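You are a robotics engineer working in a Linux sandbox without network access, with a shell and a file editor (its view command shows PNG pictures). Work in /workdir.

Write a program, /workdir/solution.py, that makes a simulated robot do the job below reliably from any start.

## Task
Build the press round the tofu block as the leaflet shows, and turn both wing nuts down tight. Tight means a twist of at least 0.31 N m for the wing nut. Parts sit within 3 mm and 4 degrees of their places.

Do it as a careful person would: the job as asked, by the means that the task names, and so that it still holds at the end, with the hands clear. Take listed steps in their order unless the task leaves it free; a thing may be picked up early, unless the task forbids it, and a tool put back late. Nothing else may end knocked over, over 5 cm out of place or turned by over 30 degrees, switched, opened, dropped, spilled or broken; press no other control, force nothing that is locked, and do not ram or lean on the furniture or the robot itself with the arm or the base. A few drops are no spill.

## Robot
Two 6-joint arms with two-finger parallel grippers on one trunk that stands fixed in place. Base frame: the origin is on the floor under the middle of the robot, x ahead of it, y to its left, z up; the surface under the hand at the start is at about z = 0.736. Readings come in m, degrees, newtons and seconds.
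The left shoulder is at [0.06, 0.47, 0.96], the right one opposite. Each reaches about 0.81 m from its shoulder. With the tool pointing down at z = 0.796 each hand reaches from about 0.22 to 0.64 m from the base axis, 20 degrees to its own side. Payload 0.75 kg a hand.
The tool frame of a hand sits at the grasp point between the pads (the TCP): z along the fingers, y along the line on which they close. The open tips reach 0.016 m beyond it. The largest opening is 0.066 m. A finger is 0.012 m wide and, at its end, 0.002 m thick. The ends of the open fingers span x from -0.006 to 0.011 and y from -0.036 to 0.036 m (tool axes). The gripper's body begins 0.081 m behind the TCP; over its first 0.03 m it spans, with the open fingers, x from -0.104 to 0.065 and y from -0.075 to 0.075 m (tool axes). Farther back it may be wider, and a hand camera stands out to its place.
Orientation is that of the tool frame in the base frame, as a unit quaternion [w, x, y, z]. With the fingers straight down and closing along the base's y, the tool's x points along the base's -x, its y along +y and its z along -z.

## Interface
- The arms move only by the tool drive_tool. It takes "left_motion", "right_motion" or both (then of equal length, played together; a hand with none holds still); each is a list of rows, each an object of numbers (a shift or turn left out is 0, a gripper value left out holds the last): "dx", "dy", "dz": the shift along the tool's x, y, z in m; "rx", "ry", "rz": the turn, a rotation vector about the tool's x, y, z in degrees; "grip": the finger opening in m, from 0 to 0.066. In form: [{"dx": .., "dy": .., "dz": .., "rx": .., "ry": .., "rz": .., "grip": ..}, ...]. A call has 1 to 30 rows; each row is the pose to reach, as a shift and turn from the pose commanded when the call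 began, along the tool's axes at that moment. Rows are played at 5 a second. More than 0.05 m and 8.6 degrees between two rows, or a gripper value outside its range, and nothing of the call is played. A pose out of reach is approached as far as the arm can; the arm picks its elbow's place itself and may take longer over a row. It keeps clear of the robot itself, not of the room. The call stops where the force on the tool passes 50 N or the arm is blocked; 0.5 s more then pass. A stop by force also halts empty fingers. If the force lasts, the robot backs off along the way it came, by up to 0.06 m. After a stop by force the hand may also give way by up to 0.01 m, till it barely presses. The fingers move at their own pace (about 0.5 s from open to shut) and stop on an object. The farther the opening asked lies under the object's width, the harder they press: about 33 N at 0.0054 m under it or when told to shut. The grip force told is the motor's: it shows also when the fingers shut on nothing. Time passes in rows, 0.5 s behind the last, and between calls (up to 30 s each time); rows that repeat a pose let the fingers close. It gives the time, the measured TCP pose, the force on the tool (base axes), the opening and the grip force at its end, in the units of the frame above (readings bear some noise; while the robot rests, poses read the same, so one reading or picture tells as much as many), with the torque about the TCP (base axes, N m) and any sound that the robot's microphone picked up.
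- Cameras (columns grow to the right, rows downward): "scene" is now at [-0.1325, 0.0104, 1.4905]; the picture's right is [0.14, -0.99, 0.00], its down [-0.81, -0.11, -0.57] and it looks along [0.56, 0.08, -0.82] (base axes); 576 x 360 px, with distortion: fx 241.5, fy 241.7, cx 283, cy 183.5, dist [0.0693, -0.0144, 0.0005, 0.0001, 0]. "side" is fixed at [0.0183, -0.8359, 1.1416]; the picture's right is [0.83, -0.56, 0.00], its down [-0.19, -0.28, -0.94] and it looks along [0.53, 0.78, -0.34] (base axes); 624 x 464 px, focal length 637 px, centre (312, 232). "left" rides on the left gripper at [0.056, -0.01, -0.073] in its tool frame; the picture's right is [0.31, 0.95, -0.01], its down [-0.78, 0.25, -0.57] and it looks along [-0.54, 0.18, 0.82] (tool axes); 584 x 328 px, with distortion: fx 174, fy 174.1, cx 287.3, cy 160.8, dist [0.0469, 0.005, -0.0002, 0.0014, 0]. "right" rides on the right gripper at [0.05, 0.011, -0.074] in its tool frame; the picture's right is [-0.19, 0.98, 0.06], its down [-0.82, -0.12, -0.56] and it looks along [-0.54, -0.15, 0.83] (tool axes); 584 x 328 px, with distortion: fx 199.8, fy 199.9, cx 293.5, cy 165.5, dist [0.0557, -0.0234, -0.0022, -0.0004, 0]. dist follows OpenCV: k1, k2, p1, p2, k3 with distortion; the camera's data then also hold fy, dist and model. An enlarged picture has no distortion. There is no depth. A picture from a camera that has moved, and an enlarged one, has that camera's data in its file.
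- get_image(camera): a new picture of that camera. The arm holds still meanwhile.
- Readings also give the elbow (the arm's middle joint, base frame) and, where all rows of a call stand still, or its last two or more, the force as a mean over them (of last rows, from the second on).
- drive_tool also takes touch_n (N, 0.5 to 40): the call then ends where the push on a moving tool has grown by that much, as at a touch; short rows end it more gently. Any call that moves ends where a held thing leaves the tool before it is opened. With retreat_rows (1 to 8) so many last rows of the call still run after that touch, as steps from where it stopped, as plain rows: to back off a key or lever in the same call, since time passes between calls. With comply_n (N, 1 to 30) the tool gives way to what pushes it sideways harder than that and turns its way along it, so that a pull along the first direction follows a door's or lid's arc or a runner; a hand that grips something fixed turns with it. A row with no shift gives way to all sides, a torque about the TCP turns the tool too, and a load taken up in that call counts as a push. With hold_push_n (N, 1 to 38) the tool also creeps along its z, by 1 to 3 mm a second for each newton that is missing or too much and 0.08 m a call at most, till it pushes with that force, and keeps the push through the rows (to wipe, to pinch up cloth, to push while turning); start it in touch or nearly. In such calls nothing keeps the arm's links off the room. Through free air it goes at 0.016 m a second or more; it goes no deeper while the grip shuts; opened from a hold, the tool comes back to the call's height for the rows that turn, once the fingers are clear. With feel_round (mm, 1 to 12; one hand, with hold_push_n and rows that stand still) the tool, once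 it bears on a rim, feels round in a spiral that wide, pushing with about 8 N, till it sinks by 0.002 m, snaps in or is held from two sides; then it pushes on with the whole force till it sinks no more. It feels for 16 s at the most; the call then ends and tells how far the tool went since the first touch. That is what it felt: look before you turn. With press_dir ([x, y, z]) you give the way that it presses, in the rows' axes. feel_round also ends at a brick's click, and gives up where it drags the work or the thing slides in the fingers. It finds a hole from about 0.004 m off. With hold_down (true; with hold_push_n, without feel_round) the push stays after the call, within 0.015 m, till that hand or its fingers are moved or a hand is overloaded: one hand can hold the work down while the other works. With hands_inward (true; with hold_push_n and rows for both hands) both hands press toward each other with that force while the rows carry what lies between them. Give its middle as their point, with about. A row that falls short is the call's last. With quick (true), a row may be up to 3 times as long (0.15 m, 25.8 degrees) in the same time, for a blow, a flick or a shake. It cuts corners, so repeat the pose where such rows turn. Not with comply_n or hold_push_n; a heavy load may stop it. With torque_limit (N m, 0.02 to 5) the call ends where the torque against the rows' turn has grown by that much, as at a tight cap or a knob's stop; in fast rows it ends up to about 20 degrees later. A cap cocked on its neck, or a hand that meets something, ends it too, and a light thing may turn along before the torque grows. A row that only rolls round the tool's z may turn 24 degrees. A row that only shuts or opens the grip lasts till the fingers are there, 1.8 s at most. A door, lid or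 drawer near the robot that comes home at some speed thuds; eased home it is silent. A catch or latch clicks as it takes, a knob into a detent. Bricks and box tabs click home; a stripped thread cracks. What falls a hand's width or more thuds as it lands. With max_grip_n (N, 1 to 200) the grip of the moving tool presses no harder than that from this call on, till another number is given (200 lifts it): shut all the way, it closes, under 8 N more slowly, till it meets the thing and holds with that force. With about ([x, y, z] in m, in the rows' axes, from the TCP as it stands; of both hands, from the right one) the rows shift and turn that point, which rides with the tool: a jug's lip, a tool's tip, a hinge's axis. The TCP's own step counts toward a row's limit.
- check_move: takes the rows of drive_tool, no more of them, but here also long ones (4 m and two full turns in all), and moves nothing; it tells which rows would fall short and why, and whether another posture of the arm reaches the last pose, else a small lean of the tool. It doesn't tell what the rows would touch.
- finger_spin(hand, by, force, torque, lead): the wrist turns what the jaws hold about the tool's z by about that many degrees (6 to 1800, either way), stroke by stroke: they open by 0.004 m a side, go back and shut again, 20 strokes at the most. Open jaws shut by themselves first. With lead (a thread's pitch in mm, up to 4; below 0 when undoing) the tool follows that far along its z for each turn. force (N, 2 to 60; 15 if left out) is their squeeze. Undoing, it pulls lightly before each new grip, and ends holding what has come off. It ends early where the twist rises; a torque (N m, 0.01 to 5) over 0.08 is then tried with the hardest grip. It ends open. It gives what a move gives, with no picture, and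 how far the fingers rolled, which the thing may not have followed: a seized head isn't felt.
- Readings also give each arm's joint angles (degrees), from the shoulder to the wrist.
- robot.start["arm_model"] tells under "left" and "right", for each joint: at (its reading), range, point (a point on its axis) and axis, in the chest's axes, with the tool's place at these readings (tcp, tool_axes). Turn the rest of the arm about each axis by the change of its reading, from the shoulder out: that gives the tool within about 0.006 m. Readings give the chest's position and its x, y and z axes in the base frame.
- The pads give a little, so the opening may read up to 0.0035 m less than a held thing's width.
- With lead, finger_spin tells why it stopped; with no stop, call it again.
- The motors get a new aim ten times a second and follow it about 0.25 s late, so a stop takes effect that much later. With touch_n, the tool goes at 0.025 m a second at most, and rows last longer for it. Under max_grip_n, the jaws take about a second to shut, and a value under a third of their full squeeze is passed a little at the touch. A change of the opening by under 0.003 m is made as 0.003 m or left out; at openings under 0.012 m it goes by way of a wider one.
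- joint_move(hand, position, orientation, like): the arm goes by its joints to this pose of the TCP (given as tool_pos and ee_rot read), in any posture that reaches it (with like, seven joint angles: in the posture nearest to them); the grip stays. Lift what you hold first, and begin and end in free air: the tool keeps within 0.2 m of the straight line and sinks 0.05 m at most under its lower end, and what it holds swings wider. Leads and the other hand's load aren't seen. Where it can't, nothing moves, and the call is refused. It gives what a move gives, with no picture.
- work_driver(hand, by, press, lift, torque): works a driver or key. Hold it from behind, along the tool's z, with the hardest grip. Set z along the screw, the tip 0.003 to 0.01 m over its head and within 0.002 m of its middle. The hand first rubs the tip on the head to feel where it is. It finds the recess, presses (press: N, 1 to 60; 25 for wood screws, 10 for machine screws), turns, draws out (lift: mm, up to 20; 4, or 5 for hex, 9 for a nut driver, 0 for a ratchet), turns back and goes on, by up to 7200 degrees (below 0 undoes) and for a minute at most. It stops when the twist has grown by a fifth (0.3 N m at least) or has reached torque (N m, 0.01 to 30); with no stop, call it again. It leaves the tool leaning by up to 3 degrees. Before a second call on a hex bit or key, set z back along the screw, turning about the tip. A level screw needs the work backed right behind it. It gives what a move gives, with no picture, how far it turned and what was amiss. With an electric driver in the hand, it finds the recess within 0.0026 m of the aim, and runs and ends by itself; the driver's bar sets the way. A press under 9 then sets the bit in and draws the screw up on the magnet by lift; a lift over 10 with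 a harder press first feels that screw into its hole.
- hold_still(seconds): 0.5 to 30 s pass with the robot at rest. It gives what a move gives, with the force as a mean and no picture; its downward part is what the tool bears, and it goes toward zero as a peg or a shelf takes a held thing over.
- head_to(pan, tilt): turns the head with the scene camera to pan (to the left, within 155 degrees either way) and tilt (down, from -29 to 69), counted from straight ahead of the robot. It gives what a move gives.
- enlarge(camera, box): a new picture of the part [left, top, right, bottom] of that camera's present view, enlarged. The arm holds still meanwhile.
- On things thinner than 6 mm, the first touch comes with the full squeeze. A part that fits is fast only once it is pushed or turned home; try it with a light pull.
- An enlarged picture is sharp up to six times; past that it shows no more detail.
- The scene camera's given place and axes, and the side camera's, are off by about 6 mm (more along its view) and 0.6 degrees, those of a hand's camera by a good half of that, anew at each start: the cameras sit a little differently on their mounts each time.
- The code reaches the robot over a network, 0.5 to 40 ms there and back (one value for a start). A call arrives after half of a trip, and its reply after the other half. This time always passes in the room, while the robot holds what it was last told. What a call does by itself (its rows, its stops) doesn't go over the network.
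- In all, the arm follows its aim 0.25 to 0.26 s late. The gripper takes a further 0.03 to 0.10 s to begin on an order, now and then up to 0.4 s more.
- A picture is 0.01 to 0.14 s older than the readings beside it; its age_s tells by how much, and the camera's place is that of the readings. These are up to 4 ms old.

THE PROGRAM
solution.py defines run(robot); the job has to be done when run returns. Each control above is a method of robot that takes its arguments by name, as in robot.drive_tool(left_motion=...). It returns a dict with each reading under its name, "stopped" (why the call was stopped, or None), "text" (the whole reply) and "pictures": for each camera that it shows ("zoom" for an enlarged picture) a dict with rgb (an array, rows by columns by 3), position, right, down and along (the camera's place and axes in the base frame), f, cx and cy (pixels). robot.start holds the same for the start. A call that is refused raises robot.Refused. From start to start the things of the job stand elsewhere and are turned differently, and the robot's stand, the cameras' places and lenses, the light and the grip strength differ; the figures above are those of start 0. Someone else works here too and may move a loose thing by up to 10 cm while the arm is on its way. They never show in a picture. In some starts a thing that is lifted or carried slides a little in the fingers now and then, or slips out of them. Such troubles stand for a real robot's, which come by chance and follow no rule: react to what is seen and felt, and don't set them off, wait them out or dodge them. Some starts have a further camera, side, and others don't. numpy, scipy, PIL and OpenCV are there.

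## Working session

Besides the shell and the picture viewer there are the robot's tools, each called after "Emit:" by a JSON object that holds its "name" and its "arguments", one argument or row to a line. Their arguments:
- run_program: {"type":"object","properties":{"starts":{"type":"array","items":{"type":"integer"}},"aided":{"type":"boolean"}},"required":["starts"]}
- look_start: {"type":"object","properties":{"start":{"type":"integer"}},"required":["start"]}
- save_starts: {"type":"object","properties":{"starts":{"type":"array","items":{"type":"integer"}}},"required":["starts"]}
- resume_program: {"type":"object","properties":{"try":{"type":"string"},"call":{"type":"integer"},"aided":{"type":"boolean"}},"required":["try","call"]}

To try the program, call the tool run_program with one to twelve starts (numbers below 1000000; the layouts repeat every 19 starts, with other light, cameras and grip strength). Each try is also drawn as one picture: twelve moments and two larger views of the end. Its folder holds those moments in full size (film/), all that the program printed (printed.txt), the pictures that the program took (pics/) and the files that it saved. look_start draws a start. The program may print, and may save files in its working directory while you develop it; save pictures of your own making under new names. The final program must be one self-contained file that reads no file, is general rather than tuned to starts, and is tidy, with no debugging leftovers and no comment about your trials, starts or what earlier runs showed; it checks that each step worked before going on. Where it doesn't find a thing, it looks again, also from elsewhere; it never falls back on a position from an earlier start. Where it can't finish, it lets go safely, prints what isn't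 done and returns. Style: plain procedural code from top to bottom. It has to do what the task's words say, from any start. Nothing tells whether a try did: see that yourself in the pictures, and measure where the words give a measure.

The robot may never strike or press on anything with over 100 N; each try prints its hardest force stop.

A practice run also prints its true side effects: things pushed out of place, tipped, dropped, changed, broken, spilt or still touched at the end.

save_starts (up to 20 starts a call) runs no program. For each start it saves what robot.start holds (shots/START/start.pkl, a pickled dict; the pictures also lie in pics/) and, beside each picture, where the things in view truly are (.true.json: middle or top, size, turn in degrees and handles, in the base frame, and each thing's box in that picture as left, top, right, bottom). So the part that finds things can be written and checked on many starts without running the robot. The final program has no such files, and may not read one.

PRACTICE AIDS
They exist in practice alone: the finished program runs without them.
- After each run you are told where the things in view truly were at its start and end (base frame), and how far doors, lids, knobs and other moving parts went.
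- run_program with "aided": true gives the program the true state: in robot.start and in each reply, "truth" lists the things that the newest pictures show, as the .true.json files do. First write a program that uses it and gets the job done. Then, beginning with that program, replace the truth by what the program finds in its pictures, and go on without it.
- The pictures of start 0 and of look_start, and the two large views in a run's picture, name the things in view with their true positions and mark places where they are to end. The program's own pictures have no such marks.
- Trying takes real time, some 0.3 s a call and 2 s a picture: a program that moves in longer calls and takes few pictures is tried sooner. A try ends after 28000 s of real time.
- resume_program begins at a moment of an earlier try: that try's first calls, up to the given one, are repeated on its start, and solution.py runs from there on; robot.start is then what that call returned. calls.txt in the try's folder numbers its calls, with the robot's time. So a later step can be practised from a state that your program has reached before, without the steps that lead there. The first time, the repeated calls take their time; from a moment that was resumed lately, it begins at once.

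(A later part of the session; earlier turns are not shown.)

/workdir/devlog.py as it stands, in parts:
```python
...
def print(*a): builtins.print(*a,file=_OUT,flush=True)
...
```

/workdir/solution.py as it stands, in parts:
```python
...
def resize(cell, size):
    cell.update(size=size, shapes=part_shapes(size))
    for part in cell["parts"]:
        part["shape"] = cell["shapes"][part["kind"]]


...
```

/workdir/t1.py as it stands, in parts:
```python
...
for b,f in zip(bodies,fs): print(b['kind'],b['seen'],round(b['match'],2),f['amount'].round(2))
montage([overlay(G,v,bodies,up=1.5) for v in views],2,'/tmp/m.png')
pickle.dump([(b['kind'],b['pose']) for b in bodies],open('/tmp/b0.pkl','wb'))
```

View /workdir/runs/064_start280/film.png

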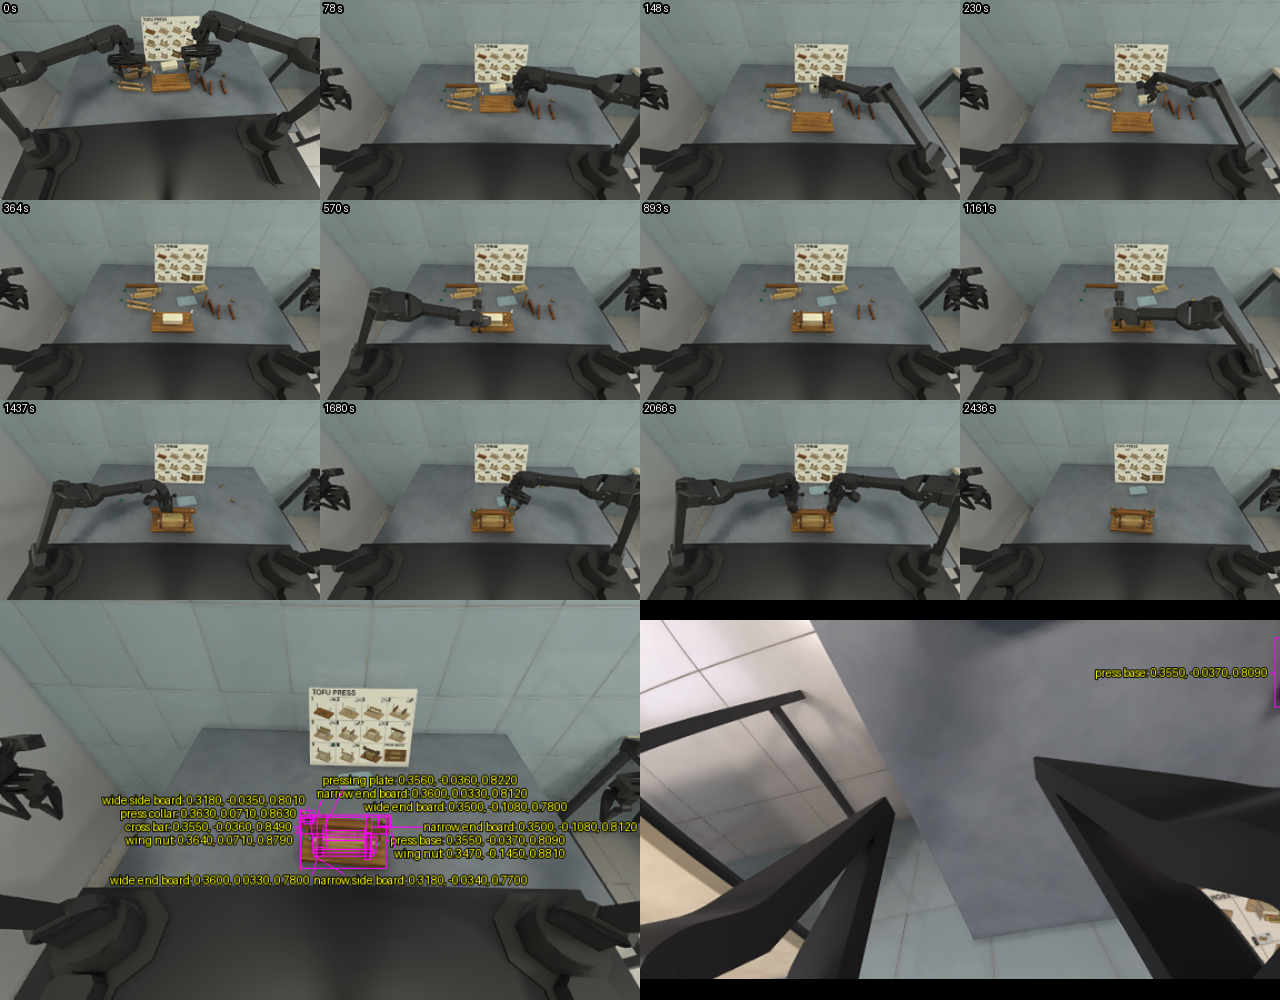

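```bash
cd /workdir && python - <<'EOF'
import numpy as np, glob, cv2
import solution as S
# true end middles in mm: base, tofu, plate, bar, nut, nut; z of narrow side, wide end, wide side, narrow end
D={271:([357,-31,807],[356,-32,783],[356,-30,819],[356,-32,846],[353,-135,875],[361,73,875],[770,780,800,810]),
280:([355,-37,809],[355,-38,784],[356,-36,822],[355,-36,849],[347,-145,881],[364,71,879],[770,780,801,812]),
281:([348,-21,801],[349,-20,780],[348,-20,814],[348,-20,838],[342,-116,865],[354,74,865],[767,776,795,804]),
282:([350,-34,813],[349,-34,790],[349,-34,827],[350,-32,854],[345,-138,883],[355,71,883],[776,786,806,816]),
283:([346,-13,800],[344,-13,777],[346,-14,812],[345,-13,838],[324,-114,867],[367,87,867],[764,774,794,803]),
284:([354,-32,811],[355,-33,788],[355,-33,825],[356,-33,851],[356,-135,880],[353,71,880],[774,784,804,814]),
285:([352,-31,808],[351,-30,783],[352,-29,820],[352,-30,847],[336,-136,877],[368,74,877],[769,780,800,811]),
286:([343,-37,823],[344,-38,798],[344,-39,838],[344,-38,866],[345,74,897],[340,-148,897],[783,793,815,826]),
287:([349,-32,799],[349,-32,777],[350,-31,813],[349,-31,838],[346,-131,866],[352,67,866],[764,773,793,802]),
288:([356,-31,818],[356,-31,795],[358,-31,833],[357,-32,859],[354,-137,889],[359,75,889],[780,791,811,821]),
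289:([346,-20,813],[345,-21,789],[347,-20,828],[347,-19,855],[345,-129,885],[347,89,885],[774,784,805,816]),
290:([355,-31,807],[355,-30,784],[356,-33,821],[355,-32,848],[346,-135,877],[364,73,877],[770,780,800,810])}
for k,v in D.items():
    b,t,p,r,n1,n2=map(np.array,v[:6]); s=np.linalg.norm((n1-n2)[:2])/(2*S.ROD_X)
    z0=np.mean(np.r_[b[2]-69*s,np.array(v[6])-(S.DECK+np.r_[10,20,40,50])*s])
    o=[np.linalg.norm(q-np.r_[b[:2],z0+m*s]) for q,m in((t,46),(p,83),(r,109))]
    print(k,'tofu %.1f plate %.1f bar %.1f'%tuple(o),'nut heights %.1f %.1f'%(n1[2]-z0-137.9*s,n2[2]-z0-137.9*s))
ims=[]
for k in D:
    im=cv2.imread(sorted(glob.glob(f'runs/064_start{k}/film/11_*'))[0]); h,w=im.shape[:2]
    im=cv2.resize(im[int(h*.2):int(h*.74),int(w*.38):int(w*.70)],(330,348),interpolation=cv2.INTER_CUBIC); cv2.putText(im,str(k),(4,16),0,.55,(0,255,255)); ims.append(im)
cv2.imwrite('/tmp/m.png',np.vstack([np.hstack(ims[i:i+4]) for i in(0,4,8)]))
EOF
rm -rf __pycache__; cmp solution.py runs/064_start290/solution.py && echo "solution.py is the tested file"; grep -nE "open\(|truth|pickle|DEV|start ?[0-9]+" solution.py | head; grep -n "^import\|^from" solution.py
```

```text
271 tofu 1.7 plate 2.7 bar 2.1 nut heights -1.8 -1.8
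280 tofu 1.1 plate 2.0 bar 2.0 nut heights -0.2 -2.2
281 tofu 1.4 plate 1.0 bar 1.0 nut heights 0.2 0.2
282 tofu 1.0 plate 1.1 bar 2.0 nut heights -0.2 -0.2
283 tofu 2.1 plate 2.7 bar 2.7 nut heights -2.3 -2.3
284 tofu 1.4 plate 1.4 bar 2.2 nut heights 0.1 0.1
285 tofu 1.7 plate 2.9 bar 2.1 nut heights -1.7 -1.7
286 tofu 1.4 plate 2.2 bar 1.4 nut heights 0.1 0.1
287 tofu 0.2 plate 1.4 bar 1.0 nut heights 0.5 0.5
288 tofu 0.5 plate 2.0 bar 1.5 nut heights -0.1 -0.1
289 tofu 1.5 plate 1.1 bar 1.4 nut heights -0.7 -0.7
290 tofu 1.0 plate 2.3 bar 1.0 nut heights -0.0 -0.0
solution.py is the tested file
6:import itertools
8:import cv2
9:import numpy as np
10:from scipy.ndimage import gaussian_filter1d
11:from scipy.spatial import ConvexHull
12:from scipy.spatial.transform import Rotation
```

View /tmp/m.png

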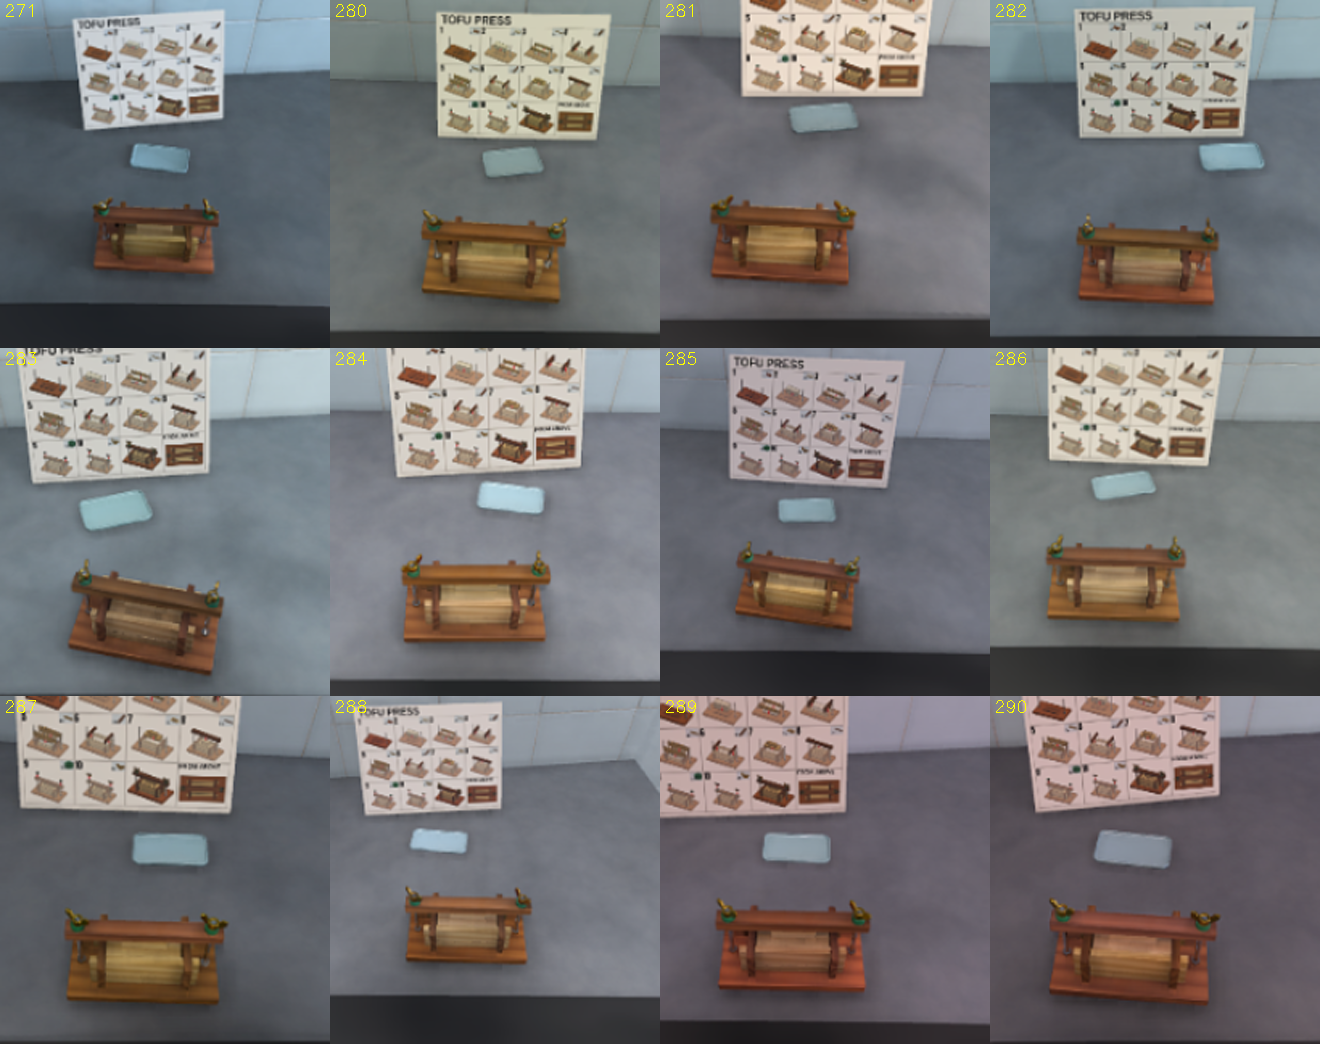

